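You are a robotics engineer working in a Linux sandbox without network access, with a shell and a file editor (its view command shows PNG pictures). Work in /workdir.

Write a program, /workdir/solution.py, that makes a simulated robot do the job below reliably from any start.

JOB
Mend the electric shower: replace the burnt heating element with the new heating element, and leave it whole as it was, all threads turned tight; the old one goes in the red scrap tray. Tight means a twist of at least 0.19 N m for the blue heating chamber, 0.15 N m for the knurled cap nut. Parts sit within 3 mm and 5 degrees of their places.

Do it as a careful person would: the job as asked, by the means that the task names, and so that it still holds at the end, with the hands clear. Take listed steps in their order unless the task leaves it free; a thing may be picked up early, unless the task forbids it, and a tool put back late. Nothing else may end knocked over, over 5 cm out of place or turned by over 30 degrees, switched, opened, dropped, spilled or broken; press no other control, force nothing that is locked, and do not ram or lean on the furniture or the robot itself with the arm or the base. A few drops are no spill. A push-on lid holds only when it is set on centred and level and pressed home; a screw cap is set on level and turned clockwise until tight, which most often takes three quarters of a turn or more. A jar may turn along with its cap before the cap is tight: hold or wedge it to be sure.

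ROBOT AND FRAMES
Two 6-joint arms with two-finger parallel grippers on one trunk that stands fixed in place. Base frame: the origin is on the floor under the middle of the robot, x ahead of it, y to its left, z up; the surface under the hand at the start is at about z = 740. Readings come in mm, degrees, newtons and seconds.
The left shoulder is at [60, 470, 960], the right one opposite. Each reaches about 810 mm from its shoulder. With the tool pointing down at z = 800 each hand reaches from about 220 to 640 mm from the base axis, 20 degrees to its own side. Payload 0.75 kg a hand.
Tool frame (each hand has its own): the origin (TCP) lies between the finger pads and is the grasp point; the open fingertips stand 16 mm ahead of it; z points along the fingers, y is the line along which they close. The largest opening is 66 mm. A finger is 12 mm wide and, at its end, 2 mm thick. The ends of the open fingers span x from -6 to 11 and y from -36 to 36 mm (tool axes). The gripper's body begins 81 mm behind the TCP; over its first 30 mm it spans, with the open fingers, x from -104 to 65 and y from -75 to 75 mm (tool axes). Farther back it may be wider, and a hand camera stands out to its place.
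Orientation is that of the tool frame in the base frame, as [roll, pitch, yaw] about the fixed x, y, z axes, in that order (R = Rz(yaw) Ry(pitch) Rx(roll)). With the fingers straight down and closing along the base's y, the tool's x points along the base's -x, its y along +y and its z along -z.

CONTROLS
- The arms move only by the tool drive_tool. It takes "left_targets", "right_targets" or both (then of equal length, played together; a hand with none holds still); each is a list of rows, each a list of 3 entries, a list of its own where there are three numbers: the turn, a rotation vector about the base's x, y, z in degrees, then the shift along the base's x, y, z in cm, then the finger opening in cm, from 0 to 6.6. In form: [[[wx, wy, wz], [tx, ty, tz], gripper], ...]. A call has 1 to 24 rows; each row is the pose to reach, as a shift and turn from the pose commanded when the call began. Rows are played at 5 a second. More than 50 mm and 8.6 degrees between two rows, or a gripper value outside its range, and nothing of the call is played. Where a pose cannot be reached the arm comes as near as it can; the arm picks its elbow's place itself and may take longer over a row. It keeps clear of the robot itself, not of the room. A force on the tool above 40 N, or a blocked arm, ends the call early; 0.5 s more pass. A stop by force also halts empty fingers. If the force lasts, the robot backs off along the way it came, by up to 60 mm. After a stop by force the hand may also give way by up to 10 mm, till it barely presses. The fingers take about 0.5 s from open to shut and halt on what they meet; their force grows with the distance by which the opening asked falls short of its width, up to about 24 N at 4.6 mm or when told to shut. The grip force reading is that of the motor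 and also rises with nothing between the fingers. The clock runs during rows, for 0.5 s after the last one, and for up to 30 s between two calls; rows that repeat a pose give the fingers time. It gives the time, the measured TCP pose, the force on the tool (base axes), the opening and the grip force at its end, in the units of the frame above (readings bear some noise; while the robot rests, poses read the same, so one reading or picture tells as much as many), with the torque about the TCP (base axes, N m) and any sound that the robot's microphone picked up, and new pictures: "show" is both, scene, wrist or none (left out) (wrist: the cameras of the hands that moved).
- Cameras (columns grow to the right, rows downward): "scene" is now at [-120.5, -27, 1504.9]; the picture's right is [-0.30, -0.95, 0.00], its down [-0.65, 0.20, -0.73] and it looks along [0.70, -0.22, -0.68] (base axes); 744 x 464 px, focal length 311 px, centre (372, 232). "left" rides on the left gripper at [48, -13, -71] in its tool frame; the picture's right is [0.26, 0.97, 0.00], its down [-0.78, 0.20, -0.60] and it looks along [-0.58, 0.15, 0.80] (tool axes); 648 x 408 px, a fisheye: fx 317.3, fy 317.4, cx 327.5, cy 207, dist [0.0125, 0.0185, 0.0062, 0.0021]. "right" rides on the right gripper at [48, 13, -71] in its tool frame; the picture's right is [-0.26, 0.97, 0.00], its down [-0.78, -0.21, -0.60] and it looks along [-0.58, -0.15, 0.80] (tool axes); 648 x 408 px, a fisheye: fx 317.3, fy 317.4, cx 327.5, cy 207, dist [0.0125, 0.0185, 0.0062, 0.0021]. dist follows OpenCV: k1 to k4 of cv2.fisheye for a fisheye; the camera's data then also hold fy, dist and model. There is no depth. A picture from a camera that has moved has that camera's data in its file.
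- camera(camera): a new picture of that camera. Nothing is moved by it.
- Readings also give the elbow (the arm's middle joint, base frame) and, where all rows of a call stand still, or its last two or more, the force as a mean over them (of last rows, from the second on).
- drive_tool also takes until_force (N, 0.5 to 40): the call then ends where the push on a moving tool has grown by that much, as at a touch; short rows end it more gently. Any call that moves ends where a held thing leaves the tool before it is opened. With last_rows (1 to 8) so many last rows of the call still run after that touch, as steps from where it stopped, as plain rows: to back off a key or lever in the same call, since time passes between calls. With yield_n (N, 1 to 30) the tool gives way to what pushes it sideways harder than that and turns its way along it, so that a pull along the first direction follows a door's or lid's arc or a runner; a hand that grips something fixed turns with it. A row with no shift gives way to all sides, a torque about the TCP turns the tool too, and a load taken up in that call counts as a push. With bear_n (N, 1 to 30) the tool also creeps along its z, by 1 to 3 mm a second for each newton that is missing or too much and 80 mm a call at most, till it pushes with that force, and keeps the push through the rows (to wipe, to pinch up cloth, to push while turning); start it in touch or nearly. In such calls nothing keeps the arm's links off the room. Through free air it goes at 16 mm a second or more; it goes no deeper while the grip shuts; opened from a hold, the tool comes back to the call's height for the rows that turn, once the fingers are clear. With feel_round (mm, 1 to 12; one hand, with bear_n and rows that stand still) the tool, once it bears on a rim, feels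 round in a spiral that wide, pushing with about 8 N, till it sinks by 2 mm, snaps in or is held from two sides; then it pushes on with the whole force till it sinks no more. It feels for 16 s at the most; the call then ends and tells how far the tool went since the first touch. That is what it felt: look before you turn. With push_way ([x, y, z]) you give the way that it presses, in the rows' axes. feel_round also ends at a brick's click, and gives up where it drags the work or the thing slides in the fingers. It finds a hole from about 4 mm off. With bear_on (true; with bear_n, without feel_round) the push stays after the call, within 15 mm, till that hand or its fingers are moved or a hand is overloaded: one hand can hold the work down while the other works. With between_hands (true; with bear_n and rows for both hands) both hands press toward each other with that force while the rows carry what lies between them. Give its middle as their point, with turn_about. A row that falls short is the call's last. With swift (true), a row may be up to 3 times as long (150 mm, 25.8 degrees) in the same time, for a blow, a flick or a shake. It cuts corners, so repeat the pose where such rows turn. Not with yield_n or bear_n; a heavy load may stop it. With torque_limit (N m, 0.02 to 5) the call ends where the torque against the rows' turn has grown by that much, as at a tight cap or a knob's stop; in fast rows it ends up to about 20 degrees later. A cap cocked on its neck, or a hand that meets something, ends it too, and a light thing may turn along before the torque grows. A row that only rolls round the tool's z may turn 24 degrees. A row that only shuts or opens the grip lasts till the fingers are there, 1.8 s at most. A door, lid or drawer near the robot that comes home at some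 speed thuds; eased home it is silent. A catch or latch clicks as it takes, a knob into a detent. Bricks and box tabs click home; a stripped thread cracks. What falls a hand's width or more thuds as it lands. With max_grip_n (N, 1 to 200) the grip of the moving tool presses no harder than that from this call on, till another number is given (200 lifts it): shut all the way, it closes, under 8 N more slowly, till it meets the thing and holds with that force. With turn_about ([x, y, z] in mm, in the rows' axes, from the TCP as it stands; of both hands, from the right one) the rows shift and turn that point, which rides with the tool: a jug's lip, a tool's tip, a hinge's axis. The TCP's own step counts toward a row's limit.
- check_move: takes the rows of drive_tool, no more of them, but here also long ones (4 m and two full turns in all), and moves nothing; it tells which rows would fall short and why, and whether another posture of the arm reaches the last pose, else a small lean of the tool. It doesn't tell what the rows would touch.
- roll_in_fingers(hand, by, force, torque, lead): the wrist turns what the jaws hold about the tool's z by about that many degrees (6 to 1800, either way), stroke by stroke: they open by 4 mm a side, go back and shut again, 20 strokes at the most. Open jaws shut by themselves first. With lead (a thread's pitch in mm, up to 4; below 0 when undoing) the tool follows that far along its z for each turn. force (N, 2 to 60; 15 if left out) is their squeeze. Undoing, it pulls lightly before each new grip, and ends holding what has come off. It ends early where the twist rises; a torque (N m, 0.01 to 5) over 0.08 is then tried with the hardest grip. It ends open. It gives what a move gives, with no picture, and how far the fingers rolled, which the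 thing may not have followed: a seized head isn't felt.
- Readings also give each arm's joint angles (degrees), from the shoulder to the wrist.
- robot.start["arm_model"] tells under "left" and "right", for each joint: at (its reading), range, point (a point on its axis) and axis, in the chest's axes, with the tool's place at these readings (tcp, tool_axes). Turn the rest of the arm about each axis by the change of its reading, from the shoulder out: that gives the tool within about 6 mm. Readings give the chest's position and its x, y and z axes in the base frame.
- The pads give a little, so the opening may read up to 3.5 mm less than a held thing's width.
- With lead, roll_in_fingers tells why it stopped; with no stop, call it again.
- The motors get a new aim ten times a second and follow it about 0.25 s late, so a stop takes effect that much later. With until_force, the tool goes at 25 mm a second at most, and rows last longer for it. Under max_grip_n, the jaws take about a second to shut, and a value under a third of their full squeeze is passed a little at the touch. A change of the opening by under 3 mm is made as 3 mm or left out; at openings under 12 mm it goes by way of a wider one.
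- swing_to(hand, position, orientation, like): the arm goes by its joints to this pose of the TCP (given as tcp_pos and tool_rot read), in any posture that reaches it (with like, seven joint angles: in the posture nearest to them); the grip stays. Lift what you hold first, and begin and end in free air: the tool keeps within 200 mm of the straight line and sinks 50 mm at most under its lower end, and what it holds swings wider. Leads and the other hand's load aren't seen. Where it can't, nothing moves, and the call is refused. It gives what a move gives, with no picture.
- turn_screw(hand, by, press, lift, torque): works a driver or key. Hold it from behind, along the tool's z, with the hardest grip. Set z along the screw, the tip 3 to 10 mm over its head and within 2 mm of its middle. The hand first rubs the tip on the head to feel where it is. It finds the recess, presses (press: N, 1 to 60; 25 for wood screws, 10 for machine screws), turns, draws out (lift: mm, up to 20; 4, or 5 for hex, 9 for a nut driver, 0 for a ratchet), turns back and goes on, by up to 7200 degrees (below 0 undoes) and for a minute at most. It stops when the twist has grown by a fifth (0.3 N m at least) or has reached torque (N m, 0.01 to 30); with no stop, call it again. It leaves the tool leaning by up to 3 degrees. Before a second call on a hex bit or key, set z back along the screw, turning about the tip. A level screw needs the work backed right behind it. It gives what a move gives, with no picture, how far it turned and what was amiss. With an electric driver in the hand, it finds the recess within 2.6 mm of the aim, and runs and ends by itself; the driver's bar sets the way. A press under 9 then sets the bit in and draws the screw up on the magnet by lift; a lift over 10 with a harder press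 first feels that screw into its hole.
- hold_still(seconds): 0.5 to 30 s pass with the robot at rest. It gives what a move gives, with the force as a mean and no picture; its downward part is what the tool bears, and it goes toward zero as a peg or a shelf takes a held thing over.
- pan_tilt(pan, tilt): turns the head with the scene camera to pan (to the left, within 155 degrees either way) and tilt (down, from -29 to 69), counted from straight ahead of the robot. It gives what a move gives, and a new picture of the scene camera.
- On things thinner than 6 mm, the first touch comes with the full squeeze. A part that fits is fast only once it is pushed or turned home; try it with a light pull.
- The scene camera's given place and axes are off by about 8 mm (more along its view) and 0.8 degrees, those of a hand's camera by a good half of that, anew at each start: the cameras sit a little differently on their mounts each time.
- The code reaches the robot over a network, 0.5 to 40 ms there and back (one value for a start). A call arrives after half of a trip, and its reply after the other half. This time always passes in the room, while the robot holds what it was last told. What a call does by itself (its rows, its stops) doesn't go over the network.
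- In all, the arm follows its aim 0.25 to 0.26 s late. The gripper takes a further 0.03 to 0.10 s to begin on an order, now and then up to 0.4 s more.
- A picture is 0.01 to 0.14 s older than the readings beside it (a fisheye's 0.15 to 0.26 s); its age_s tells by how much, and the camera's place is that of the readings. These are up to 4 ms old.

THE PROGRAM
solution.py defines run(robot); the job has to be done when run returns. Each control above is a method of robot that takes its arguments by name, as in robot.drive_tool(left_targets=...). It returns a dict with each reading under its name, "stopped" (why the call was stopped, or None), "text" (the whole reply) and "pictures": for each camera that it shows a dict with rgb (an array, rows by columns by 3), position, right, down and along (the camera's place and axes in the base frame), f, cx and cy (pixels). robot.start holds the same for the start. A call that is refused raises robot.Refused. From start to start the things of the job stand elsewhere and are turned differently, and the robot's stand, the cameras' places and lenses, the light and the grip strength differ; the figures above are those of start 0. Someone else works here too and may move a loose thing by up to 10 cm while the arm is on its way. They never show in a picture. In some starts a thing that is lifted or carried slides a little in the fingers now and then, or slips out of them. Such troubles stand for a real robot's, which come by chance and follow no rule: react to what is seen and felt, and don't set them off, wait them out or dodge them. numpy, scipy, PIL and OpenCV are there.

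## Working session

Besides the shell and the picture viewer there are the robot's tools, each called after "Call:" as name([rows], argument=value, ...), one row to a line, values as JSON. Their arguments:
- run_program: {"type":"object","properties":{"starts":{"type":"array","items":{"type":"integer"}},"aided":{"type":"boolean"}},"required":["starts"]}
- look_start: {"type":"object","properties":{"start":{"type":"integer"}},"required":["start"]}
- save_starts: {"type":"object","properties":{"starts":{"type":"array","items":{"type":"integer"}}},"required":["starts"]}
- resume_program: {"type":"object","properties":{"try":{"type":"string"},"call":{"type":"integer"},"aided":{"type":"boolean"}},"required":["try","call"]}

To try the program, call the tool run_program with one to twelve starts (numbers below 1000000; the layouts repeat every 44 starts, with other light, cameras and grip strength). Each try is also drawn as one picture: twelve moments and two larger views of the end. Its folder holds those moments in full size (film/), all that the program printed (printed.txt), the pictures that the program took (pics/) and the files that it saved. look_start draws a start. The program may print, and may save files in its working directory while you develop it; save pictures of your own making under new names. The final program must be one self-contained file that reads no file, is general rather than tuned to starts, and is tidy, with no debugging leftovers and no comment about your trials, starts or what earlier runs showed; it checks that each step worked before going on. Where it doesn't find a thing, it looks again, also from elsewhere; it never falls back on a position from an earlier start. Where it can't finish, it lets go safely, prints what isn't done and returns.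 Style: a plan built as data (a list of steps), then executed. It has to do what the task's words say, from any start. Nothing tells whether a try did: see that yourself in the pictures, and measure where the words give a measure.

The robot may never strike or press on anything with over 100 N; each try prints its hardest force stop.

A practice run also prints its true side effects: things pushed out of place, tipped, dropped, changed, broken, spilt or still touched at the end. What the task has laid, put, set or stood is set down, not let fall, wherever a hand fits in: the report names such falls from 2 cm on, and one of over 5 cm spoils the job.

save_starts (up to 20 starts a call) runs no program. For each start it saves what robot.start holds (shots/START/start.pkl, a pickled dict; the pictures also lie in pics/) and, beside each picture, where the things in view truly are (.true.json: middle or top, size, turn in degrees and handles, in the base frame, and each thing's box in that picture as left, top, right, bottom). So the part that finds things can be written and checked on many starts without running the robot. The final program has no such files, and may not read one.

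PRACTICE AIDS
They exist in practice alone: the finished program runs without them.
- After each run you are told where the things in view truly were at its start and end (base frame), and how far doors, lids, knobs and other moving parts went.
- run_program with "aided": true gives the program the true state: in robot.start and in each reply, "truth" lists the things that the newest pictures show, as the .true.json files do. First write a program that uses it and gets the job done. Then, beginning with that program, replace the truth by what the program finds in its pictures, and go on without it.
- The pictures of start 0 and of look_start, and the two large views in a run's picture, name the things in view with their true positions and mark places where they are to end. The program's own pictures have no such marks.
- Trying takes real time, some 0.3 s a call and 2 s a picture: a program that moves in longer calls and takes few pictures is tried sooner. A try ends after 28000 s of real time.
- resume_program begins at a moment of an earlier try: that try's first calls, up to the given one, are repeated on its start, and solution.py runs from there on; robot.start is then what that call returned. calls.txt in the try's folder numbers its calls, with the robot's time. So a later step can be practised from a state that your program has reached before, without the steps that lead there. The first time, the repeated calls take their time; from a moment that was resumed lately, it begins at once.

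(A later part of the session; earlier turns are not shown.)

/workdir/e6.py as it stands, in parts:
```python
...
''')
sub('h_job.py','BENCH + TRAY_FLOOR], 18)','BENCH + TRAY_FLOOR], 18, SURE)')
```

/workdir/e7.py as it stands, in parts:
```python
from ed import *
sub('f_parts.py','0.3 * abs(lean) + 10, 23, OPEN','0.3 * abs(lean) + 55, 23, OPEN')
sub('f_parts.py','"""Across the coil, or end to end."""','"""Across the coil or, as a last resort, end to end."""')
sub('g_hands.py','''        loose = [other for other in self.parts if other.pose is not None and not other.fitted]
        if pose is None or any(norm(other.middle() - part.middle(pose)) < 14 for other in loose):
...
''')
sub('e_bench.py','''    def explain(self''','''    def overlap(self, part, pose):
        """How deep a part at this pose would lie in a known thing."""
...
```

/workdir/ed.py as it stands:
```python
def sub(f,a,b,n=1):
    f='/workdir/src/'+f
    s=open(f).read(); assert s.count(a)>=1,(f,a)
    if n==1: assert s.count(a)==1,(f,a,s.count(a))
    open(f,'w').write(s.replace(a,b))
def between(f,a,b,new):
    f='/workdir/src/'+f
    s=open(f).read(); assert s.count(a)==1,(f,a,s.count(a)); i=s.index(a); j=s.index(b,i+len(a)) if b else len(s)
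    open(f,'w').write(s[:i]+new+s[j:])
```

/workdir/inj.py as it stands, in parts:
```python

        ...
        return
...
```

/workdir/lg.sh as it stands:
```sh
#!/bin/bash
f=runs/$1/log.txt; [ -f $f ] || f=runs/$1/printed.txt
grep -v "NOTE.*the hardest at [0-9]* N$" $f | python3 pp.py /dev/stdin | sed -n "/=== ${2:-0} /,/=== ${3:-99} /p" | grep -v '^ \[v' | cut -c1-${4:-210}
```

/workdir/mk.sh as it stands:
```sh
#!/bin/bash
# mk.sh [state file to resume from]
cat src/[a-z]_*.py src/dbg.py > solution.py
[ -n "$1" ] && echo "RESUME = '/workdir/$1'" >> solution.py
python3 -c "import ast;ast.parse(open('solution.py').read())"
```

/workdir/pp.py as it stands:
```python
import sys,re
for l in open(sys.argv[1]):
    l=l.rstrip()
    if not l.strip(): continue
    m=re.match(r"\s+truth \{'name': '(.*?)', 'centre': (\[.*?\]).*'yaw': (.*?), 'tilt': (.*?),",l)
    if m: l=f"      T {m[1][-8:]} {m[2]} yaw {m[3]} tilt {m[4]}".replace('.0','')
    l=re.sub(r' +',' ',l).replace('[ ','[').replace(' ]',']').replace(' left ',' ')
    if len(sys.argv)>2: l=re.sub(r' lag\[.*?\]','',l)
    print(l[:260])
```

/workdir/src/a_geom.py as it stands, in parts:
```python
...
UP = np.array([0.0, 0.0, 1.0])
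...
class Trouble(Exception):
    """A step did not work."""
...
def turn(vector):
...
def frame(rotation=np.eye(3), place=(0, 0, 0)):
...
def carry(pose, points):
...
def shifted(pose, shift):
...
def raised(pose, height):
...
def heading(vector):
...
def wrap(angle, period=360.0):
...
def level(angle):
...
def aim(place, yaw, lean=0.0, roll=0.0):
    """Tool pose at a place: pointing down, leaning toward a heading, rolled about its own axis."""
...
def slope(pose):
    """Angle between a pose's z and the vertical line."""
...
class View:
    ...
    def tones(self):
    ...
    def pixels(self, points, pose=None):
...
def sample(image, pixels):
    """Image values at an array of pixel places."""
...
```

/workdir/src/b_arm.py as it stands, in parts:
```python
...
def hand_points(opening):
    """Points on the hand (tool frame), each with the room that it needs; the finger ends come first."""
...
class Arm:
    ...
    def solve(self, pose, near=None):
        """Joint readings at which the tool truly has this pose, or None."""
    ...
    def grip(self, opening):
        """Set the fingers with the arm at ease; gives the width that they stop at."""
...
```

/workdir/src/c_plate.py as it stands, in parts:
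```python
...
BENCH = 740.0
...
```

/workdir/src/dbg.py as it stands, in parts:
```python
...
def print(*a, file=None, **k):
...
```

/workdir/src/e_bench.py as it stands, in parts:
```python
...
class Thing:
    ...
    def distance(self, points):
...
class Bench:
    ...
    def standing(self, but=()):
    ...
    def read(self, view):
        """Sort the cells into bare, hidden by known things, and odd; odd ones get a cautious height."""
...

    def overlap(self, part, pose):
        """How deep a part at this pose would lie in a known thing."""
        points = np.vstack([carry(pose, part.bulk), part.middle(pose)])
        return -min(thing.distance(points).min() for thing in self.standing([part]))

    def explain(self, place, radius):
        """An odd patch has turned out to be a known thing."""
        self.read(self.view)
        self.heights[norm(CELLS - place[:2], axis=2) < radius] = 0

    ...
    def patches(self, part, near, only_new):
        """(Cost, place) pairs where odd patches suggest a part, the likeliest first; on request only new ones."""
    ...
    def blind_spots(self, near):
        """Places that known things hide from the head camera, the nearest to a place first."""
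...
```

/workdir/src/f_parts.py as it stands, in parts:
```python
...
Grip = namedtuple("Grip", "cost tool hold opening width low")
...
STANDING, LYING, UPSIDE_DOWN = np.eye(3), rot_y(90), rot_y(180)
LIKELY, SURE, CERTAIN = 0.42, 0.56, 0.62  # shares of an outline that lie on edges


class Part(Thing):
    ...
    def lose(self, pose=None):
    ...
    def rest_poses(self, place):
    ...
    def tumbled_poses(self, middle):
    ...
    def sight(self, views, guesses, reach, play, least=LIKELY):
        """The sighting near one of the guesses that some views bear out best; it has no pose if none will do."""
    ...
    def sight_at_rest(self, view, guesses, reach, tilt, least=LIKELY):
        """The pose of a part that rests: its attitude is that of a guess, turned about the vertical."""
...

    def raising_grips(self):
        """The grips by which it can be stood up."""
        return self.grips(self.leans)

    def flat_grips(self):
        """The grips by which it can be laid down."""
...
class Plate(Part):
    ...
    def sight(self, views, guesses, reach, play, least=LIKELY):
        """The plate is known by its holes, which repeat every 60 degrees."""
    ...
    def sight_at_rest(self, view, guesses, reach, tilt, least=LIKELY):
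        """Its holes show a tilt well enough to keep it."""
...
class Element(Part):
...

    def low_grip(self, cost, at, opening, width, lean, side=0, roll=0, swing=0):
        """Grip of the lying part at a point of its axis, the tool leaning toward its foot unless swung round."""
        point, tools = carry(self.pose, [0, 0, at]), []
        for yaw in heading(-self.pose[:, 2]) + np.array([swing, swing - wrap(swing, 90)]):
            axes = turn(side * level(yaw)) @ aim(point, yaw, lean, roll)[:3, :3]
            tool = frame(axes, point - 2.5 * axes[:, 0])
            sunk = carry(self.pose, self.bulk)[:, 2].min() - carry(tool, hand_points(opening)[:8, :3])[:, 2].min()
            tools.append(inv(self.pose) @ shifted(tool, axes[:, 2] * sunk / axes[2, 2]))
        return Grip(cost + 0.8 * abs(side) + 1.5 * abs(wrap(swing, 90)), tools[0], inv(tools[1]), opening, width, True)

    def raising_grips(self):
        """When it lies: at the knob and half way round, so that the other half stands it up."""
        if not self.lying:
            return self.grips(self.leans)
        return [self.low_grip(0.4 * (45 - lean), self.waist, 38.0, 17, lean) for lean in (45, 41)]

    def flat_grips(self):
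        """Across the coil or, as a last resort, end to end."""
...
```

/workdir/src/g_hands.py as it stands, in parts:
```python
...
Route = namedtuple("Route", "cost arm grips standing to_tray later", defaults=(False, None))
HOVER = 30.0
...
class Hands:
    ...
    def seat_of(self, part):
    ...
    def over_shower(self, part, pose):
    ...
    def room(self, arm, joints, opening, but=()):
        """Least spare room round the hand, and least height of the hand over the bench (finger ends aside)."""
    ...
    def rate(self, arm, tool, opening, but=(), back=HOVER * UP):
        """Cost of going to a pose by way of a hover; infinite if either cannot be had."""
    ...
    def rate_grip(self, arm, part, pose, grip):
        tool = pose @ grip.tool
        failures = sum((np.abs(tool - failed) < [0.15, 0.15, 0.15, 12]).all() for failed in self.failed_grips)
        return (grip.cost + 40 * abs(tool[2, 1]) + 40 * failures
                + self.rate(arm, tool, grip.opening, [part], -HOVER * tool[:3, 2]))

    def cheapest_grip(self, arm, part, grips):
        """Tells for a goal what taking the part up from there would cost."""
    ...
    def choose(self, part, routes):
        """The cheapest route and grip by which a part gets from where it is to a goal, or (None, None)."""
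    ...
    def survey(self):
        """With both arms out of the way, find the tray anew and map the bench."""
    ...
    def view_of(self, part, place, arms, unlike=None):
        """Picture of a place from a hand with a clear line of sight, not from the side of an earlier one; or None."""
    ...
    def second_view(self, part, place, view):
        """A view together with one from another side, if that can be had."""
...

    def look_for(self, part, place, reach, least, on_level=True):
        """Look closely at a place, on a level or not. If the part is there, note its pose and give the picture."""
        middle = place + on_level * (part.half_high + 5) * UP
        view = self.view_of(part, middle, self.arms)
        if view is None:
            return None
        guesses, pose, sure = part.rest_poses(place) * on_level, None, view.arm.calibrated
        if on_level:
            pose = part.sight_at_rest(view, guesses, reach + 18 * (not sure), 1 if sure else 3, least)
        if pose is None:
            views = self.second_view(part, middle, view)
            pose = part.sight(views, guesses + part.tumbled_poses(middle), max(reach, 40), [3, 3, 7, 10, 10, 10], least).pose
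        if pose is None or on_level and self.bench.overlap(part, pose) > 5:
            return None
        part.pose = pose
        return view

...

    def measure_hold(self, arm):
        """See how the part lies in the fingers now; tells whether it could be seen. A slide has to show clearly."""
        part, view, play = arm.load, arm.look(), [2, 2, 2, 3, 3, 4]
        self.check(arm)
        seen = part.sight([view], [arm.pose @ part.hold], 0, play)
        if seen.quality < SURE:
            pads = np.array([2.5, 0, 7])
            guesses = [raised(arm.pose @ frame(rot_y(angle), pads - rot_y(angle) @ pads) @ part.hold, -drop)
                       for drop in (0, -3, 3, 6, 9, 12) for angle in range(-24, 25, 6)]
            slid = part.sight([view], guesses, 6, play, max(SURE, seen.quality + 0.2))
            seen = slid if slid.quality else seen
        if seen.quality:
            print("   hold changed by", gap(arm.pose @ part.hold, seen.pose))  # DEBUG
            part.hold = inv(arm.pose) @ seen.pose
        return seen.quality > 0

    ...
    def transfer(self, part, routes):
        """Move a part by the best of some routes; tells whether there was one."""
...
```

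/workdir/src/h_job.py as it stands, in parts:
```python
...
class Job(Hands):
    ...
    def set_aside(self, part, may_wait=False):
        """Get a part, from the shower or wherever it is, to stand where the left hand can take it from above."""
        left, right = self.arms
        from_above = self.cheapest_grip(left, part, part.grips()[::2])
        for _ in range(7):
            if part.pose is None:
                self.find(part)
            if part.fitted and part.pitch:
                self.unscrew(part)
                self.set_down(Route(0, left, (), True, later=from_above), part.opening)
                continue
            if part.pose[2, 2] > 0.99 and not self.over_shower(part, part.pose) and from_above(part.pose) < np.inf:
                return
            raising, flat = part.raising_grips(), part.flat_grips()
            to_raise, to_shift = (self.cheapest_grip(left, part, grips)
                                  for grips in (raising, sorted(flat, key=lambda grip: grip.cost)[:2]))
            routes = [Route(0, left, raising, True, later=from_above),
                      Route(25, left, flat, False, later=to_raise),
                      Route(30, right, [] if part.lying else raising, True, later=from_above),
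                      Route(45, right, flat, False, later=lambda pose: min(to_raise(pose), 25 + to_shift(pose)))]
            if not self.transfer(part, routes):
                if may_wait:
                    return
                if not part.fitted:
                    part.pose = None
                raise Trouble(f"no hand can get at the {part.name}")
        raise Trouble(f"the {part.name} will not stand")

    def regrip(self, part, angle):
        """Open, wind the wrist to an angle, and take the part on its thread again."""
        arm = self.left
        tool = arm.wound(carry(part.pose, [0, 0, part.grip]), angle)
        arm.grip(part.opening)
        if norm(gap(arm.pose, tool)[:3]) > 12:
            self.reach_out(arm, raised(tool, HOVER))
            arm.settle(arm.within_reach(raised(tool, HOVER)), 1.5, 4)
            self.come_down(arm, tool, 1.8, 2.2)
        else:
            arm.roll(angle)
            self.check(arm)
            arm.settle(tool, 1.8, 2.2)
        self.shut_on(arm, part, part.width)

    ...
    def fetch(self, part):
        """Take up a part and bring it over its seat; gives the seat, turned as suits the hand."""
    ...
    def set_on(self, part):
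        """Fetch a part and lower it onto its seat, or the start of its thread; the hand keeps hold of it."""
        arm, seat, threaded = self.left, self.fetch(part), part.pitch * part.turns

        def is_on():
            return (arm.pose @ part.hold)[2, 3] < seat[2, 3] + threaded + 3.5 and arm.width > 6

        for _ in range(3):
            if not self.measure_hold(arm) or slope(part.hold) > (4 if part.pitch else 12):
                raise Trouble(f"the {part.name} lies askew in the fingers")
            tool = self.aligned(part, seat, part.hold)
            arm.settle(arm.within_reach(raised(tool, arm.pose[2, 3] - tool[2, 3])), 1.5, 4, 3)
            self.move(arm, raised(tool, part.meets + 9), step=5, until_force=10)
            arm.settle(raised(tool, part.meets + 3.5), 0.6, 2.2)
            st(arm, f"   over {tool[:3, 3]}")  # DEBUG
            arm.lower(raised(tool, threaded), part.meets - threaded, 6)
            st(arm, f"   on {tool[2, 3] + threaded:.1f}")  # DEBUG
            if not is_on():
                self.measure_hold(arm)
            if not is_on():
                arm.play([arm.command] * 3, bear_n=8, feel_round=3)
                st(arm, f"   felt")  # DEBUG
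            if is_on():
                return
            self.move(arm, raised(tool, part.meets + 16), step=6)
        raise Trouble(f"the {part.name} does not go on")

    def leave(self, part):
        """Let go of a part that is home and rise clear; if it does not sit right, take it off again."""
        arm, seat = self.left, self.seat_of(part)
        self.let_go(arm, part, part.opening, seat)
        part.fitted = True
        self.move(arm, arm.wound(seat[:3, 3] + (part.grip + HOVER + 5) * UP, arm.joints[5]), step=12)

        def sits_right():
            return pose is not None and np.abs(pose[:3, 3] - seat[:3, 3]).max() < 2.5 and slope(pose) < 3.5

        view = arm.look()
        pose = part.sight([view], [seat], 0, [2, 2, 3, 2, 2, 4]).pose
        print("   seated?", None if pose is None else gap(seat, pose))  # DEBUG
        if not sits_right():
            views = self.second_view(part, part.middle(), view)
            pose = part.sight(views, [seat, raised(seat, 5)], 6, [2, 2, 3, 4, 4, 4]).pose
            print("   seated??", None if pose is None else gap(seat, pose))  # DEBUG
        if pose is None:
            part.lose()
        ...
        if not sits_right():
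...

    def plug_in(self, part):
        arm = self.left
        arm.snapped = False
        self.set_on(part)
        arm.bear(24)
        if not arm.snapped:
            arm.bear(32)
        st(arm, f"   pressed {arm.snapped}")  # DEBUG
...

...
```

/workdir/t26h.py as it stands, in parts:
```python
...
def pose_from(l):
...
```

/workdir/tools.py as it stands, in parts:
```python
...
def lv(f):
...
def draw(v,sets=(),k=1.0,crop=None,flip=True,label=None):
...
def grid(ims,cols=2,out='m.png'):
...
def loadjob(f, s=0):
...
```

View /workdir/m.png

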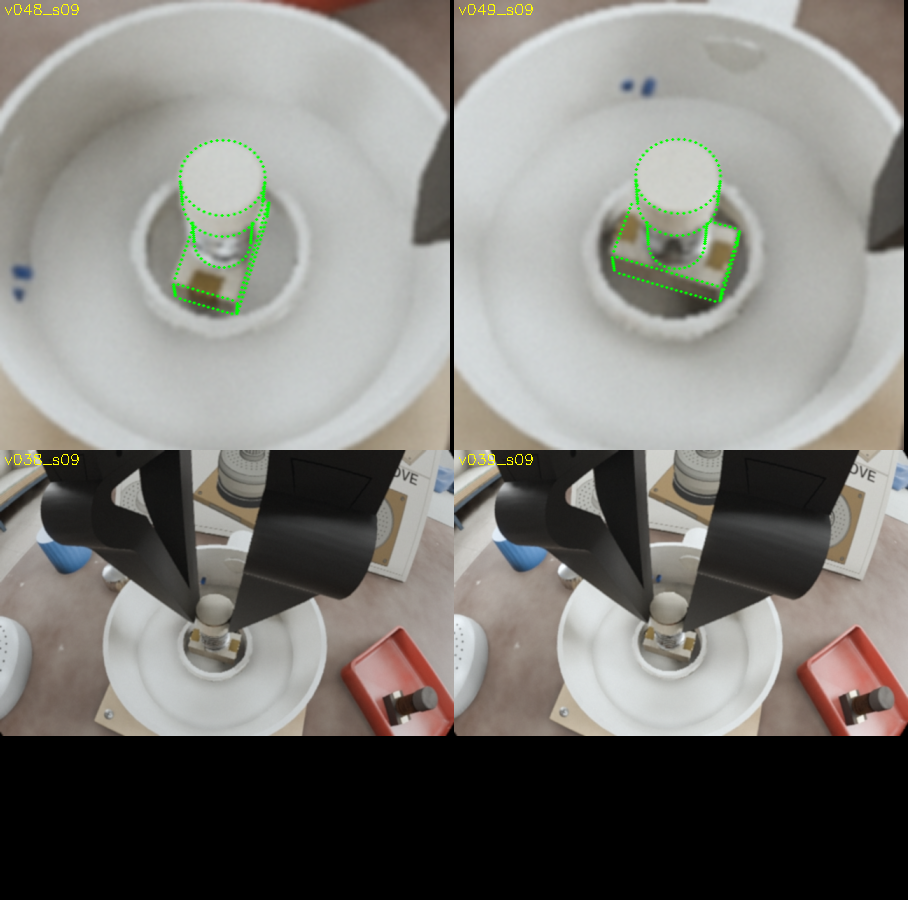

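```bash
cd /workdir && cat > t31.py <<'E'
from tools import *
import re
R={'burnt':[], 'new':[]}
for d in sorted(glob.glob('runs/02[57]_*')+glob.glob('runs/028_*')):
    last=None
    for l in open(d+'/log.txt'):
        m=re.match(r'\s+\[v(\d+)\]',l)
        if m: last=m.group(1); continue
        m=re.match(r'\s+sight (burnt|new) element \[\(([\d.]+),.*p\[(.*?)\] z\[(.*?)\] yaw(.*)',l)
        if m and float(m.group(2))>0.66 and last:
            f=glob.glob(f'{d}/v{last}_*.pkl')
            if not f: continue
            v=lv(f[0]); p=np.array(m.group(3).split(),float); z=np.array(m.group(4).split(),float)
            pts=p+np.outer([3,6,9,37,39,41,43],z)
            t=sample(v.tones,v.pixels(pts)).mean(1)
            R[m.group(1)].append((np.median(t[3:]),np.median(t[3:])-np.median(v.tones),np.median(t[3:])-np.percentile(v.tones.mean(2),95),f[0],abs(z[2])>0.5))
            last=None
for k,r in R.items():
    a=np.array([x[:3] for x in r]); print(k,len(a)); print(np.percentile(a,[0,2,10,50,90,98,100],axis=0).T)
print(sorted(R['new'])[:4]); print(sorted(R['burnt'])[-4:])
E
python3 t31.py
```

```text
burnt 121
[[ 3.92  4.    4.53  4.78  5.02  5.09  5.12]
 [-1.05 -0.79 -0.45 -0.19  0.03  0.16  0.29]
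 [-1.57 -1.39 -0.87 -0.64 -0.47 -0.37 -0.26]]
new 213
[[ 4.41  4.48  4.97  5.33  5.49  5.57  5.59]
 [-0.6  -0.37  0.14  0.44  0.71  0.81  0.91]
 [-1.03 -0.82 -0.37 -0.03  0.13  0.19  0.37]]
[(np.float32(4.409707), np.float32(-0.39808846), np.float32(-0.965106), 'runs/027_start83/v021_s03.pkl', np.False_), (np.float32(4.4140787), np.float32(-0.5672312), np.float32(-1.0344625), 'runs/027_start54/v024_s03.pkl', np.False
[(np.float32(5.0856466), np.float32(-0.09416914), np.float32(-0.54355717), 'runs/025_start43/v033_s07.pkl', np.True_), (np.float32(5.0880485), np.float32(0.2858119), np.float32(-0.44510698), 'runs/027_start94/v029_s08.pkl', np.Tru
```

```bash
cd /workdir && ./lg.sh 030_start62 8 9 200 | head -40; grep -l "INJECT" runs/0{29,30}_*/log.txt | while read f; do echo $f; grep -h "INJECT\|^trouble\|^not done" $f | cut -c1-130 | uniq | head -8; done
```

```text
=== 8 put the burnt element in the scrap tray: call 211 t=None cpu=14
 choose burnt element 129.2 ('left', 120, 'p[481.22 151.79 831.] z[0. 0. -1.] yaw-179.2', 37)
 sight burnt element [(0.82, 1.0), (0.82, 1.0), (0.81, 1.0)] p[479.61 151.49 787.18] z[-0. -0. 1.] yaw90.8
 gripped [-0.84 -0.27 0.6] t=384.7 p[480.73 151.18 830.78] tilt[-0.35 -0.03] F[0.8 -1.3 0.] T[-0.11 0.16 0.01] w16.4
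 NOTE 386.5 heard: pop
trouble INJECT burnt element [-44. -35. 111.]
trouble (put the burnt element in the scrap tray): the burnt element slipped from the fingers
tray 0.92 [558. -126.] 5.0
patches [(array([274., -24.]), 3.48, array([0.01, -0.06, -0.19])), (array([280., -142.]), 3.51, array([0.03, -0.02, -0.14])), (array([270., -220.]), 3.95, array([-0.01, -0.06, -0.18]))]
tray 0.92 [558. -126.] 5.0
patches [(array([280., -142.]), 3.61, array([0.02, -0.02, -0.17])), (array([272., -220.]), 4.02, array([-0.03, -0.07, -0.21])), (array([666., 810.]), 5.01, array([-0.15, -0.09, -0.09]))]
 sight burnt element [(0.7, 0.14), (0.69, 0.13), (0.59, -0.13), (0.58, -0.1), (0.5, 0.91)] p[446.73 121.17 801.56] z[0.7 0.7 0.14] yaw69.1
 choose burnt element 299.1 ('left', 120, 'p[466.18 140.67 804.99] z[-0.35 -0.35 -0.87] yaw45.1', 36.0)
 sight burnt element [(0.78, 0.14), (0.76, 0.14), (0.63, 0.14)] p[445.82 120.95 801.96] z[0.7 0.7 0.14] yaw68.9
trouble (put the burnt element in the scrap tray): the fingers missed the burnt element
tray 0.92 [558. -126.] 5.0
patches [(array([292., -222.]), 3.45, array([0.01, -0.03, -0.17])), (array([276., -26.]), 3.53, array([0. , -0.06, -0.19])), (array([280., -142.]), 3.62, array([0.02, -0.03, -0.16]))]
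tray 0.91 [558. -126.] 5.0
patches [(array([282., -142.]), 3.52, array([0.04, -0.01, -0.13])), (array([270., -220.]), 4.11, array([-0.01, -0.06, -0.2])), (array([736., 792.]), 4.84, array([0. , 0.06, 0.07]))]
 sight burnt element [(0.71, 0.13), (0.61, -0.13), (0.59, -0.13), (0.54, 0.02), (0.51, 0.9)] p[446.69 121.43 802.13] z[0.7 0.7 0.13] yaw69.7
 choose burnt element inf None
trouble (put the burnt element in the scrap tray): no hand gets the burnt element to the tray
 choose burnt element inf None
trouble (put the burnt element in the scrap tray): no hand gets the burnt element to the tray
 choose burnt element inf None
trouble (put the burnt element in the scrap tray): no hand gets the burnt element to the tray
 choose burnt element inf None
trouble (put the burnt element in the scrap tray): no hand gets the burnt element to the tray
 choose burnt element inf None
trouble (put the burnt element in the scrap tray): no hand gets the burnt element to the tray
 choose burnt element inf None
trouble (put the burnt element in the scrap tray): no hand gets the burnt element to the tray
not done: put the burnt element in the scrap tray; plug in the new element; screw on the heating chamber; set on the spray plate; screw on the cap nut; take the hands clear
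runs/029_start45/log.txt
trouble INJECT new element [ -7.  42. 101.]
trouble (plug in the new element): the new element slipped from the fingers
trouble INJECT new element [-41. 127.  12.]
runs/029_start46/log.txt
trouble INJECT heating chamber [-20.  53. 135.]
trouble (take off the heating chamber): the heating chamber slipped from the fingers
trouble INJECT new element [ 1. -1. 60.]
trouble (screw on the heating chamber): the heating chamber lies askew in the fingers
runs/029_start47/log.txt
trouble INJECT spray plate [  0.   1. 114.]
trouble (take off the spray plate): the spray plate slipped from the fingers
trouble INJECT burnt element [ 0.  2. 70.]
runs/029_start48/log.txt
trouble INJECT new element [-116.  -31.   24.]
trouble (stand the new element ready): the new element slipped from the fingers
trouble INJECT heating chamber [ 36. 225.   1.]
runs/029_start51/log.txt
trouble INJECT heating chamber [ 90. 171.  10.]
runs/029_start52/log.txt
trouble (stand the new element ready): the new element needs another grip
trouble (stand the new element ready): the new element is not where it was
trouble (take off the cap nut): the fingers missed the cap nut
trouble (take off the cap nut): the cap nut is not where it was
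trouble (take off the cap nut): the left arm was stopped in row 6 (left hand): the held thing left the tool; the commanded pose is
trouble INJECT spray plate [-97. 238.  39.]
trouble (take off the spray plate): the spray plate slipped from the fingers
trouble INJECT heating chamber [ 93. 156.  33.]
runs/029_start56/log.txt
trouble INJECT cap nut [ -2.   2. 147.]
trouble (take off the cap nut): the cap nut slipped from the fingers
trouble INJECT cap nut [-63. -23. 167.]
trouble (take off the cap nut): the cap nut slipped from the fingers
trouble (take off the cap nut): no hand can get at the cap nut
trouble (take off the cap nut): the cap nut is not where it was
not done: take off the cap nut; take off the spray plate; take off the heating chamber; see how the burnt element sits; put the bu
runs/030_start105/log.txt
trouble INJECT burnt element [ 1. -1. 81.]
trouble (put the burnt element in the scrap tray): the burnt element slipped from the fingers
trouble INJECT burnt element [-0. -1. 54.]
runs/030_start58/log.txt
trouble INJECT burnt element [-130.  -33.    8.]
trouble INJECT new element [  2. 129.   9.]
trouble (plug in the new element): the new element lies askew in the fingers
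trouble (plug in the new element): the new element is not where it was
trouble (screw on the cap nut): the cap nut slipped from the fingers
trouble (screw on the cap nut): no hand can get at the cap nut
not done: screw on the cap nut; take the hands clear
runs/030_start59/log.txt
trouble INJECT burnt element [ -12. -288.   51.]
trouble (put the burnt element in the scrap tray): the burnt element slipped from the fingers
trouble INJECT new element [ 1.  0. 71.]
runs/030_start60/log.txt
trouble INJECT new element [-1. -0. 54.]
trouble INJECT new element [ 0. -1. 52.]
runs/030_start62/log.txt
trouble INJECT burnt element [-44. -35. 111.]
trouble (put the burnt element in the scrap tray): the burnt element slipped from the fingers
trouble (put the burnt element in the scrap tray): the fingers missed the burnt element
trouble (put the burnt element in the scrap tray): no hand gets the burnt element to the tray
not done: put the burnt element in the scrap tray; plug in the new element; screw on the heating chamber; set on the spray plate; 
runs/030_start63/log.txt
trouble INJECT new element [ -0. 140.  13.]
trouble INJECT new element [ -2. 141.  35.]
trouble (plug in the new element): the new element slipped from the fingers
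runs/030_start65/log.txt
trouble INJECT new element [ 1.  0. 68.]
trouble (plug in the new element): the new element slipped from the fingers
trouble (plug in the new element): the left arm was stopped in row 4 (left hand): the force on the tool changed by as much as was 
trouble INJECT new element [-19. 132.  -1.]
trouble (plug in the new element): the left arm was stopped in row 2 (left hand): the force on the tool changed by as much as was 
trouble (plug in the new element): the left arm was stopped in row 3 (left hand): the force on the tool changed by as much as was 
trouble (plug in the new element): the left arm was stopped in row 1 (left hand): the force on the tool changed by as much as was 
trouble (plug in the new element): the left arm was stopped in row 4 (left hand): the force on the tool changed by as much as was 
runs/030_start66/log.txt
trouble INJECT burnt element [-1. -1. 88.]
trouble (put the burnt element in the scrap tray): the burnt element slipped from the fingers
trouble INJECT burnt element [-1. -1. 89.]
trouble (put the burnt element in the scrap tray): the burnt element slipped from the fingers
runs/030_start85/log.txt
trouble INJECT burnt element [-0. -1. 72.]
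trouble (put the burnt element in the scrap tray): the burnt element slipped from the fingers
```

```bash
cd /workdir && grep -n "\[v0[0-9]*\]" runs/030_start62/log.txt | tail -8; python3 - <<'E'
from tools import *
fs=sorted(glob.glob('runs/030_start62/v*_s08.pkl'))
vs=[lv(f) for f in fs]; vs=[v for v in vs if v.dist is not None]
grid([draw(v,k=0.75) for v in vs[1:5]],2)
print([ (v.file[-12:],v.t) for v in vs])
E
awk '{t=substr($2,3)+0; if(t>430&&t<490)print}' runs/030_start62/trace.txt | sed -E "s/  */ /g; s/\[ /[/g" | cut -c1-210 | tail -22
```

```text
116:   [v033]
119:   [v034]
120:   [v035]
123:   [v036]
126:   [v037]
129:   [v038]
132:   [v039]
133:   [v040]
[('v031_s08.pkl', 377.4), ('v034_s08.pkl', 407.8), ('v035_s08.pkl', 413.1), ('v036_s08.pkl', 436.8), ('v039_s08.pkl', 462.2), ('v040_s08.pkl', 466.5)]
#242 t=436.1 l n1 p[477.45 153.38 830.94] z[-0.35 -0.36 -0.86] j[26.7 49.3 61.5 31.2 81.1 -118.1] lag[0.16 0.4 -0.03 -0.13 0.31 0.19] F[-0.5 1.3 1.2] T[0.02 0.06 0.02] w66.0 
#243 t=436.8 l n1 p[477.44 153.38 830.76] z[-0.35 -0.36 -0.86] j[26.7 49.3 61.5 31.2 81.1 -118.1] lag[0.16 0.41 -0.03 -0.13 0.3 0.18] F[-0.5 0.9 1.2] T[0.01 0.04 0.04] w66.0 
#245 t=437.9 l n2 p[477.68 153.14 831.88] z[-0.35 -0.36 -0.86] j[26.7 49.3 61.2 31.2 81.3 -118.1] lag[0.03 1.17 0.05 0.03 0.32 -0.01] F[-2.7 0.5 0.2] T[0.02 -0.03 0. ] w36.0 
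#246 t=439.2 l n4 p[464.4 139.2 815.54] z[-0.35 -0.36 -0.87] j[28.7 49.6 64. 31.9 77.7 -117.8] lag[0.01 0.36 -0.13 -0.05 0.36 -0.17] F[0.4 -0.7 0.7] T[0.01 0.04 0. ] w36.0 
#247 t=440.2 l n2 p[463.53 140.51 812.92] z[-0.35 -0.34 -0.87] j[28.9 49.6 64.3 31. 77.5 -117.5] lag[0.1 0.3 0.2 -0.17 0.17 -0.14] F[-0.6 -0.2 2.1] T[-0.02 0.02 -0.02] w36.1 
#248 t=441.1 l n2 p[464.37 139.71 811.99] z[-0.35 -0.34 -0.87] j[28.9 49.6 64.3 31. 77. -117.4] lag[-0.07 0.33 0.03 0.44 0.29 -0.27] F[0.4 -1.2 2.3] T[-0.04 0.03 -0.03] w36.0 
#249 t=442.6 l n5 p[466.45 139.25 807.19] z[-0.34 -0.36 -0.87] j[28.5 50.2 64.5 32.2 76.1 -118.8] lag[0.18 -0.23 0.15 0.04 0.02 -0.04] F[-1.2 0.2 3.6] T[-0.01 -0.02 -0.03] w36.2 
#250 t=444.0 l n4 p[466.67 139.21 807.16] z[-0.35 -0.36 -0.87] j[28.5 50.5 63.9 32.1 76.6 -118.5] lag[0.16 -0.33 0.25 0.31 0.87 0.26] F[-5.5 3.5 10. ] T[0.01 -0.04 -0.01] w36.2 
#251 t=444.9 l n2 p[465.05 139.33 809.06] z[-0.35 -0.36 -0.87] j[28.6 50. 64.5 32.1 76.5 -118.4] lag[0.23 1.88 0.27 0.46 -0.64 -0.37] F[5.9 -5.5 -2.9] T[0. -0.01 -0.05] w36.6 
#252 t=445.8 l n2 p[465.22 137.79 809.46] z[-0.34 -0.36 -0.87] j[28.8 50. 64.4 32. 76.3 -118.2] lag[0.22 1.13 0.2 -0.09 -0.13 0.17] F[0.4 -3.5 -2.3] T[-0.31 -0.19 0.18] w32.4 
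#253 t=446.6 l n1 p[465.15 137.74 809.5 ] z[-0.34 -0.36 -0.87] j[28.9 50. 64.3 31.8 76.4 -118.1] lag[0.08 1.18 0.2 -0.13 0.16 0.09] F[0.3 -3.3 -2.8] T[-0.26 -0.21 0.2 ] w32.3 
#254 t=447.5 l n2 p[466.41 141.23 809.59] z[-0.35 -0.35 -0.87] j[28.5 50. 64.3 31.6 76.7 -118. ] lag[-0.33 1.14 0.3 -0.17 0.39 0.08] F[-1.2 1.2 -1.3] T[-0.01 -0.04 0.06] w44.3 
#255 t=448.8 l n4 p[465.36 143.34 840.59] z[-0.35 -0.35 -0.87] j[28.4 47.1 63.6 31. 80.4 -116.2] lag[-0.4 1.8 0.78 -0.08 0.33 -0.23] F[0.1 -0.4 -1. ] T[-0.02 -0.03 0.08] w44.3 
#256 t=454.1 l n24 p[357.44 439.32 1072.18] z[-0.02 -0.05 -1. ] j[3.9 -10.7 99.4 5.3 92.6 -14.6] lag[0.73 1.47 -0.89 -0.15 0.15 0.59] F[1.7 0.2 1.3] T[-0.01 -0.06 0.01] w44.3 
#257 t=455.7 l n5 p[320.77 469.24 1082.77] z[0. 0.01 -1. ] j[0.6 -18.6 104.7 1.8 93.9 -1.5] lag[0.74 1.02 -0.63 -0.3 0.2 0.43] F[1.4 0.3 1.1] T[-0.03 0.01 -0.04] w44.3 
#260 t=460.5 l n14 p[453.76 145.37 905.69] z[-0. -0. -1.] j[39.4 34.3 68.8 2.6 77.1 44.7] lag[0.08 0.57 0.25 0.18 0.38 -0.38] F[-2.7 2.1 0.5] T[0.02 0.07 -0.03] w44.3 
#261 t=461.4 l n2 p[454.71 146.57 905.93] z[-0. -0. -1.] j[39.2 34.3 68.7 2.6 77.2 44.9] lag[-0.14 1.1 0.2 0.03 0.21 0.19] F[-1.7 1.3 -0.9] T[-0.06 -0.03 0. ] w66.0 
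#262 t=462.2 l n1 p[454.79 146.58 906.02] z[-0. -0. -1.] j[39.2 34.3 68.7 2.6 77.2 44.9] lag[-0.15 1.1 0.19 0.02 0.21 0.19] F[-1.7 0.6 -0.4] T[-0.08 -0.07 -0.01] w66.0 
#264 t=465.8 l n15 p[477.39 179.42 903.81] z[-0. 0. -1.] j[34.9 34.2 69.4 2.2 76.8 -48.8] lag[-0.15 1.98 0.15 0.07 0.07 0.47] F[2.1 -2.6 -1. ] T[-0.02 0.01 0.03] w66.0 
#265 t=466.5 l n1 p[477.4 179.43 903.9 ] z[-0. 0. -1.] j[34.9 34.1 69.4 2.2 76.8 -48.8] lag[0.16 1.83 -0.05 0.19 0.27 0.21] F[2.4 -1.4 -0.1] T[0.01 0.02 0.03] w66.0 
#267 t=483.1 l n1 p[478.26 180.14 906.84] z[0. -0. -1.] j[34.8 33.8 69.4 2.2 76.8 -49.4] lag[-0.09 0.73 0.32 0.01 0.06 -0.62] F[-0.8 -0.3 -0.5] T[-0.01 -0.03 0.01] w66.0 
#268 t=484.4 l n4 p[477.67 180.45 936.73] z[0. -0. -1.] j[34.8 32.4 66.1 2.2 81.6 -49.3] lag[-0.08 1.69 0.9 0.03 -0.25 -0.53] F[0.1 0.3 -1.9] T[-0.01 -0.05 0.01] w66.0 
```

View /workdir/m.png

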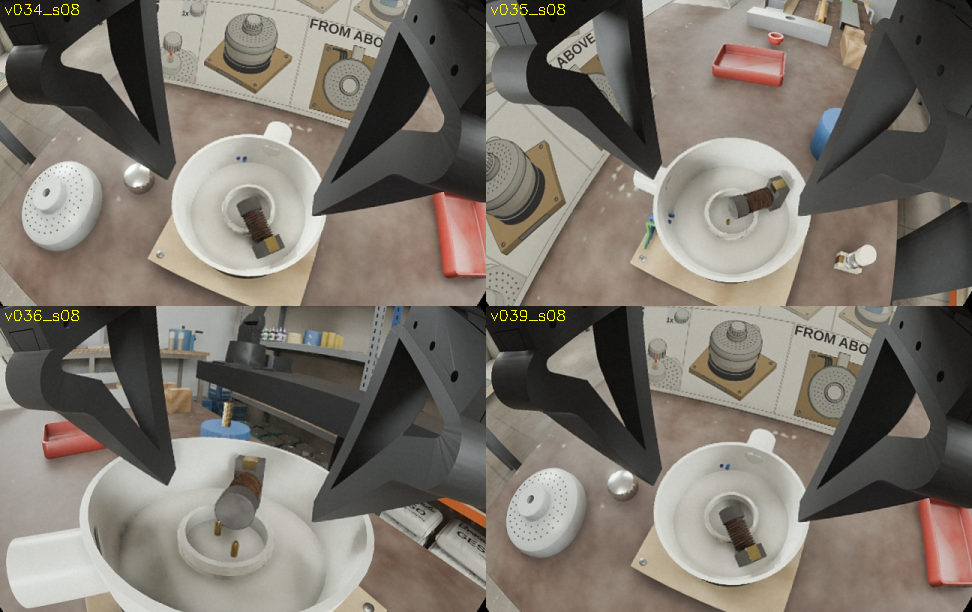

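```bash
cd /workdir && python3 - <<'E'
from ed import *
between('e_bench.py','    def overlap(self, part, pose):','    def explain(','''    def collides(self, part, pose):
        """Whether a part at this pose would lie in a known thing."""
        rims, middle = carry(pose, part.bulk), part.middle(pose)
        return any(thing.distance(rims).min() < -5 or thing.distance(middle) < 0 for thing in self.standing([part]))

'''.replace('rims','edges'))
between('g_hands.py','    def look_for(self, part, place, reach, least, on_level=True):','    def measure_hold(','''    def look_for(self, part, place, reach, least):
        """Look closely at a place on a level. If the part is there, note its pose and give the picture."""
        middle, guesses = place + (part.half_high + 5) * UP, part.rest_poses(place)
        view = self.view_of(part, middle, self.arms)
        if view is None:
            return None
        sure = view.arm.calibrated
        pose = part.sight_at_rest(view, guesses, reach + 18 * (not sure), 1 if sure else 3, least)
        if pose is None:
            pose = part.sight(self.second_view(part, middle, view), guesses + part.tumbled_poses(middle), 40, LOOSE, least).pose
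        if pose is None or self.bench.collides(part, pose):
            return None
        part.pose = pose
        return view

    def look_on_shower(self, part):
        """Look for a part on its seat or tumbled into the shower, and note its pose; tells whether it is there."""
        seat = self.seat_of(part)
        view = self.view_of(part, part.middle(seat), self.arms)
        if view is None:
            return False
        views = self.second_view(part, part.middle(seat), view)
        part.pose = max(part.sight(views, [seat, raised(seat, part.meets)], 0, SNUG, SURE),
                        part.sight(views, part.tumbled_poses(part.middle(seat)), 50, LOOSE, SURE),
                        key=lambda seen: seen.quality).pose
        if part.pose is not None and part.pitch and slope(part.pose) < 18:
            off = part.pose[:3, 3] - seat[:3, 3]
            if norm(off[:2]) < 4 and off[2] < part.meets + 3:
                part.pose, part.fitted = raised(seat, max(0, off[2])), True
        return part.pose is not None

    def search(self, part):
        """Look at patches that the head camera shows, on the shower, and where the bench is hidden; yields each outcome."""
        seat, lost = self.seat_of(part), part.last_seen is not None
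        near = part.last_seen if lost else seat[:3, 3]

        def at_patches(count, only_new):
            self.survey()
            for cost, place in self.bench.patches(part, near, only_new)[:count]:
                yield self.look_for(part, place, 18, SURE if cost < 1.6 else CERTAIN)

        yield from at_patches(1, lost)
        yield from at_patches(3, lost)
        if lost and all(other.seat < part.seat for other in self.parts if other.fitted):
            yield self.look_on_shower(part)
        if lost and not self.over_shower(part, frame(place=near)):
            yield self.look_for(part, np.r_[near[:2], BENCH], 36, SURE)
        for place in self.bench.blind_spots(near)[:12]:
            yield self.look_for(part, place, 36, CERTAIN)
        yield from at_patches(3, False)

    def find(self, part):
        if not any(self.search(part)):
            raise Trouble(f"the {part.name} is nowhere to be seen")
        self.bench.explain(part.middle(), max(part.radius, part.length / 2) + 16)

''')
sub('f_parts.py','''LIKELY, SURE, CERTAIN = 0.42, 0.56, 0.62  # shares of an outline that lie on edges
''','''LIKELY, SURE, CERTAIN = 0.42, 0.56, 0.62  # shares of an outline that lie on edges
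SNUG, LOOSE = (2, 2, 3, 2, 2, 4), (3, 3, 7, 10, 10, 10)  # how far a guessed pose may be off
''')
sub('h_job.py','part.sight([view], [seat], 0, [2, 2, 3, 2, 2, 4]).pose','part.sight([view], [seat], 0, SNUG).pose')
sub('h_job.py','''        def is_on():
            return (arm.pose @ part.hold)[2, 3] < seat[2, 3] + threaded + 3.5 and arm.width > 6
''','''        arm.snapped = False

        def is_on():
            return arm.snapped or (arm.pose @ part.hold)[2, 3] < seat[2, 3] + threaded + 3.5 and arm.width > 6
''')
sub('h_job.py','''threaded = self.left, self.fetch(part), part.pitch * part.turns

        arm.snapped''','''threaded = self.left, self.fetch(part), part.pitch * part.turns
        arm.snapped''')
sub('h_job.py','''        arm = self.left
        arm.snapped = False
        self.set_on(part)''','''        arm = self.left
        self.set_on(part)''')
sub('h_job.py','''            if not self.transfer(part, routes):
                raise Trouble(f"no hand gets the {part.name} to the tray")''','''            if not self.transfer(part, routes):
                if not part.fitted:
                    part.lose()
                raise Trouble(f"no hand gets the {part.name} to the tray")''')
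between('f_parts.py','    def low_grip(','    def raising_grips(self):\n        """When it lies','''    def low_grip(self, cost, at, opening, width, lean, side=0, roll=0, swing=0):
        """Grip of the lying part at a point of its axis, the tool leaning toward its foot unless swung round.

        The finger ends go down to what it lies on; if it is perched up in the shower, just past its axis."""
        point, tools = carry(self.pose, [0, 0, at]), []
        perched = point[2] > BENCH + 50
        ends = point[2] - 4.5 if perched else carry(self.pose, self.bulk)[:, 2].min()
        for yaw in heading(-self.pose[:, 2]) + np.array([swing, swing - wrap(swing, 90)]):
            axes = turn(side * level(yaw)) @ aim(point, yaw, lean, roll)[:3, :3]
            tool = frame(axes, point - 2.5 * axes[:, 0])
            sunk = ends - carry(tool, hand_points(opening)[:8, :3])[:, 2].min()
            tools.append(inv(self.pose) @ shifted(tool, axes[:, 2] * sunk / axes[2, 2]))
        return Grip(cost + 0.8 * abs(side) + 1.5 * abs(wrap(swing, 90)), tools[0], inv(tools[1]), opening, width, not perched)

''')
sub('g_hands.py','''        return (grip.cost + 40 * abs(tool[2, 1]) + 40 * failures
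                + self.rate(arm, tool, grip.opening, [part], -HOVER * tool[:3, 2]))''','''        cost = self.rate(arm, tool, grip.opening, [part], -HOVER * tool[:3, 2])
        if cost < np.inf and self.over_shower(part, pose):
            cost = max(cost, self.rate(arm, tool, grip.width, [part], 0 * UP))
        return cost + grip.cost + 40 * abs(tool[2, 1]) + 40 * failures''')
E
grep -n "overlap\|looks_for\|look_for" src/*.py; cat t29.py | head -30; cat t26h.py
```

```text
src/g_hands.py:227:    def look_for(self, part, place, reach, least):
src/g_hands.py:266:                yield self.look_for(part, place, 18, SURE if cost < 1.6 else CERTAIN)
src/g_hands.py:273:            yield self.look_for(part, np.r_[near[:2], BENCH], 36, SURE)
src/g_hands.py:275:            yield self.look_for(part, place, 36, CERTAIN)
src/h_job.py:187:                view = self.look_for(part, np.r_[part.last_seen[:2], BENCH + TRAY_FLOOR], 18, SURE)
from tools import *
from t15 import routes_for
import t15, tools, re, time, builtins
from t26h import pose_from
tools.print=lambda *a,**k:None
for r in ['022_start11','022_start8','023_start14','023_start17','023_start23','024_start26','025_start18','025_start41','029_start52']:
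    job=loadjob(f'runs/{r}/state_03.pkl'); job.bench.read(job.bench.view); part=job.new
    L=open(f'runs/{r}/log.txt').read().split('\n'); i=[k for k,l in enumerate(L) if 'choose' in l][0]
    part.pose=pose_from([l for l in L[:i] if 'sight new' in l][-1]); job.bench.explain(part.middle(),39)
    out=[]
    for keep_end in (True,False):
        routes=[x._replace(grips=[g for g in x.grips if keep_end or g.width<40]) for x in routes_for(job,part)]
        route,grip=job.choose(part,routes)
        out.append(None if route is None else (route.arm.hand,round(route.cost+job.rate_grip(route.arm,part,part.pose,grip)),round(grip.cost),grip.opening,np.round(job.room(route.arm,route.arm.solve(part.pose@grip.tool),grip.opening,[part]),1)))
    builtins.print(r,out)
from tools import *
import re
num=lambda s:np.array([float(a) for a in re.findall(r'-?\d+\.?\d*(?:e[-+]\d+)?',s)])
def pose_from(l):
    p=num(re.search(r" p\[(.*?)\]",l).group(1)); z=unit(num(re.search(r" z\[(.*?)\]",l).group(1))); yaw=float(l.split('yaw')[-1])
    h=level(yaw); n=np.cross(h,UP); x=np.cross(n,z)
    if norm(x)<0.2: x=h-z*(h@z)
    x=unit(x); x*=np.sign(x@h) or 1
    return frame(np.c_[x,np.cross(z,x),z],p)
```

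```bash
cd /workdir && python3 - <<'E'
from ed import *
sub('g_hands.py','if cost < np.inf and self.over_shower(part, pose):','if cost < np.inf and not part.fitted and self.over_shower(part, pose):')
E
cat > t32.py <<'E'
from tools import *
from t26h import pose_from
job=loadjob('runs/030_start62/state_08.pkl'); job.bench.read(job.bench.view); part=job.burnt; part.fitted=False
left,right=job.arms
for l in ['p[446.73 121.17 801.56] z[0.7 0.7 0.14] yaw69.1','p[446.69 121.43 802.13] z[0.7 0.7 0.13] yaw69.7']:
    part.pose=pose_from(' '+l)
    grips=part.flat_grips(); t=time.time()
    routes = [Route(0, left, grips, False, True), Route(60, right, grips, False, True), Route(120, left, grips, False, later=job.cheapest_grip(right, part, grips[:48:5]))]
    r,g=job.choose(part,routes); print(time.time()-t, g.low, g.cost, job.room(r.arm,r.arm.solve(part.pose@g.tool),g.width,[part]))
E
python3 t32.py
```

```text
   choose burnt element 179.8 ('left', 120, 'p[463.87 138.31 816.84] z[ 0. -0. -1.] yaw45.0', 36.0)
12.1357741355896 False 0.0 (np.float64(2.340756301796773), np.float64(86.64075622687574))
   choose burnt element 174.3 ('left', 120, 'p[463.85 138.59 817.15] z[-0. -0. -1.] yaw45.0', 36.0)
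11.133445262908936 False 0.0 (np.float64(2.6454532221372133), np.float64(86.94545318192854))
```

```bash
cd /workdir && ./mk.sh && cat inj.py >> solution.py
```

```text
(no output)
```

Call:
run_program(starts=[62,65])

```text
start 62: the program ran to its end; ended at 1111 s after 576 calls; force stops 0; side effects: none; picture: runs/031_start62/film.png
truly, at the start (base frame, mm): grey spray plate middle [475.0, 145.0, 840.0], turned -90.0 degrees; new heating element middle [375.0, -28.0, 749.0], turned -51.0 degrees; knurled cap nut middle [475.0, 145.0, 868.0], turned -90.0 degrees; scrap top [547.0, -136.0, 744.0], turned -81.0 degrees; notched timber block middle [360.0, -300.0, 765.0], turned -86.0 degrees; red scrap tray middle [547.0, -136.0, 752.0], turned -81.0 degrees; red grommet middle [530.0, -260.0, 749.0], turned -90.0 degrees; punched steel stud middle [515.0, -340.0, 757.0], turned -3.0 degrees
truly, at the end (base frame, mm): grey spray plate middle [476.0, 145.0, 840.0], turned -89.0 degrees; knurled cap nut middle [475.0, 145.0, 868.0], turned -25.0 degrees; burnt heating element middle [546.0, -132.0, 753.0], turned -32.0 degrees; scrap top [547.0, -136.0, 744.0], turned -81.0 degrees; head track middle [360.0, -560.0, 755.0], turned -92.0 degrees; yellow conduit middle [444.0, -535.0, 762.0], turned -90.0 degrees; notched timber block middle [360.0, -300.0, 765.0], turned -86.0 degrees; punched steel stud middle [515.0, -340.0, 757.0], turned -3.0 degrees; red grommet middle [530.0, -260.0, 749.0], turned -90.0 degrees
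trouble INJECT burnt element [-46. -35. 112.]
trouble (put the burnt element in the scrap tray): the burnt element slipped from the fingers
trouble INJECT cap nut [ -1.   1. 130.]
trouble (screw on the cap nut): the cap nut slipped from the fingers

start 65: the program ran to its end; ended at 813 s after 487 calls; force stops 0; side effects: none; picture: runs/031_start65/film.png
truly, at the start (base frame, mm): grey spray plate middle [475.0, 95.0, 840.0], turned -90.0 degrees; new heating element middle [377.0, -194.0, 749.0], turned 12.0 degrees; knurled cap nut middle [475.0, 95.0, 868.0], turned -90.0 degrees; scrap top [473.0, -81.0, 744.0], turned -52.0 degrees; red scrap tray middle [473.0, -81.0, 752.0], turned -52.0 degrees; notched timber block middle [360.0, -350.0, 765.0], turned -86.0 degrees; red grommet middle [530.0, -310.0, 749.0], turned -90.0 degrees; punched steel stud middle [515.0, -390.0, 757.0], turned -3.0 degrees
truly, at the end (base frame, mm): grey spray plate middle [474.0, 95.0, 840.0], turned -91.0 degrees; knurled cap nut middle [475.0, 95.0, 868.0], turned -118.0 degrees; burnt heating element middle [467.0, -74.0, 767.0], turned -159.0 degrees; scrap top [473.0, -81.0, 744.0], turned -52.0 degrees; notched timber block middle [360.0, -350.0, 765.0], turned -86.0 degrees; head track middle [360.0, -610.0, 755.0], turned -92.0 degrees; yellow conduit middle [444.0, -585.0, 762.0], turned -90.0 degrees; punched steel stud middle [515.0, -390.0, 757.0], turned -3.0 degrees; red grommet middle [530.0, -310.0, 749.0], turned -90.0 degrees
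trouble (stand the new element ready): the new element is not where it was
trouble INJECT new element [ 1. -0. 68.]
trouble INJECT cap nut [ -0.   0. 124.]
trouble (screw on the cap nut): the cap nut did not catch its thread
trouble (letting go): the cap nut slipped from the fingers
```

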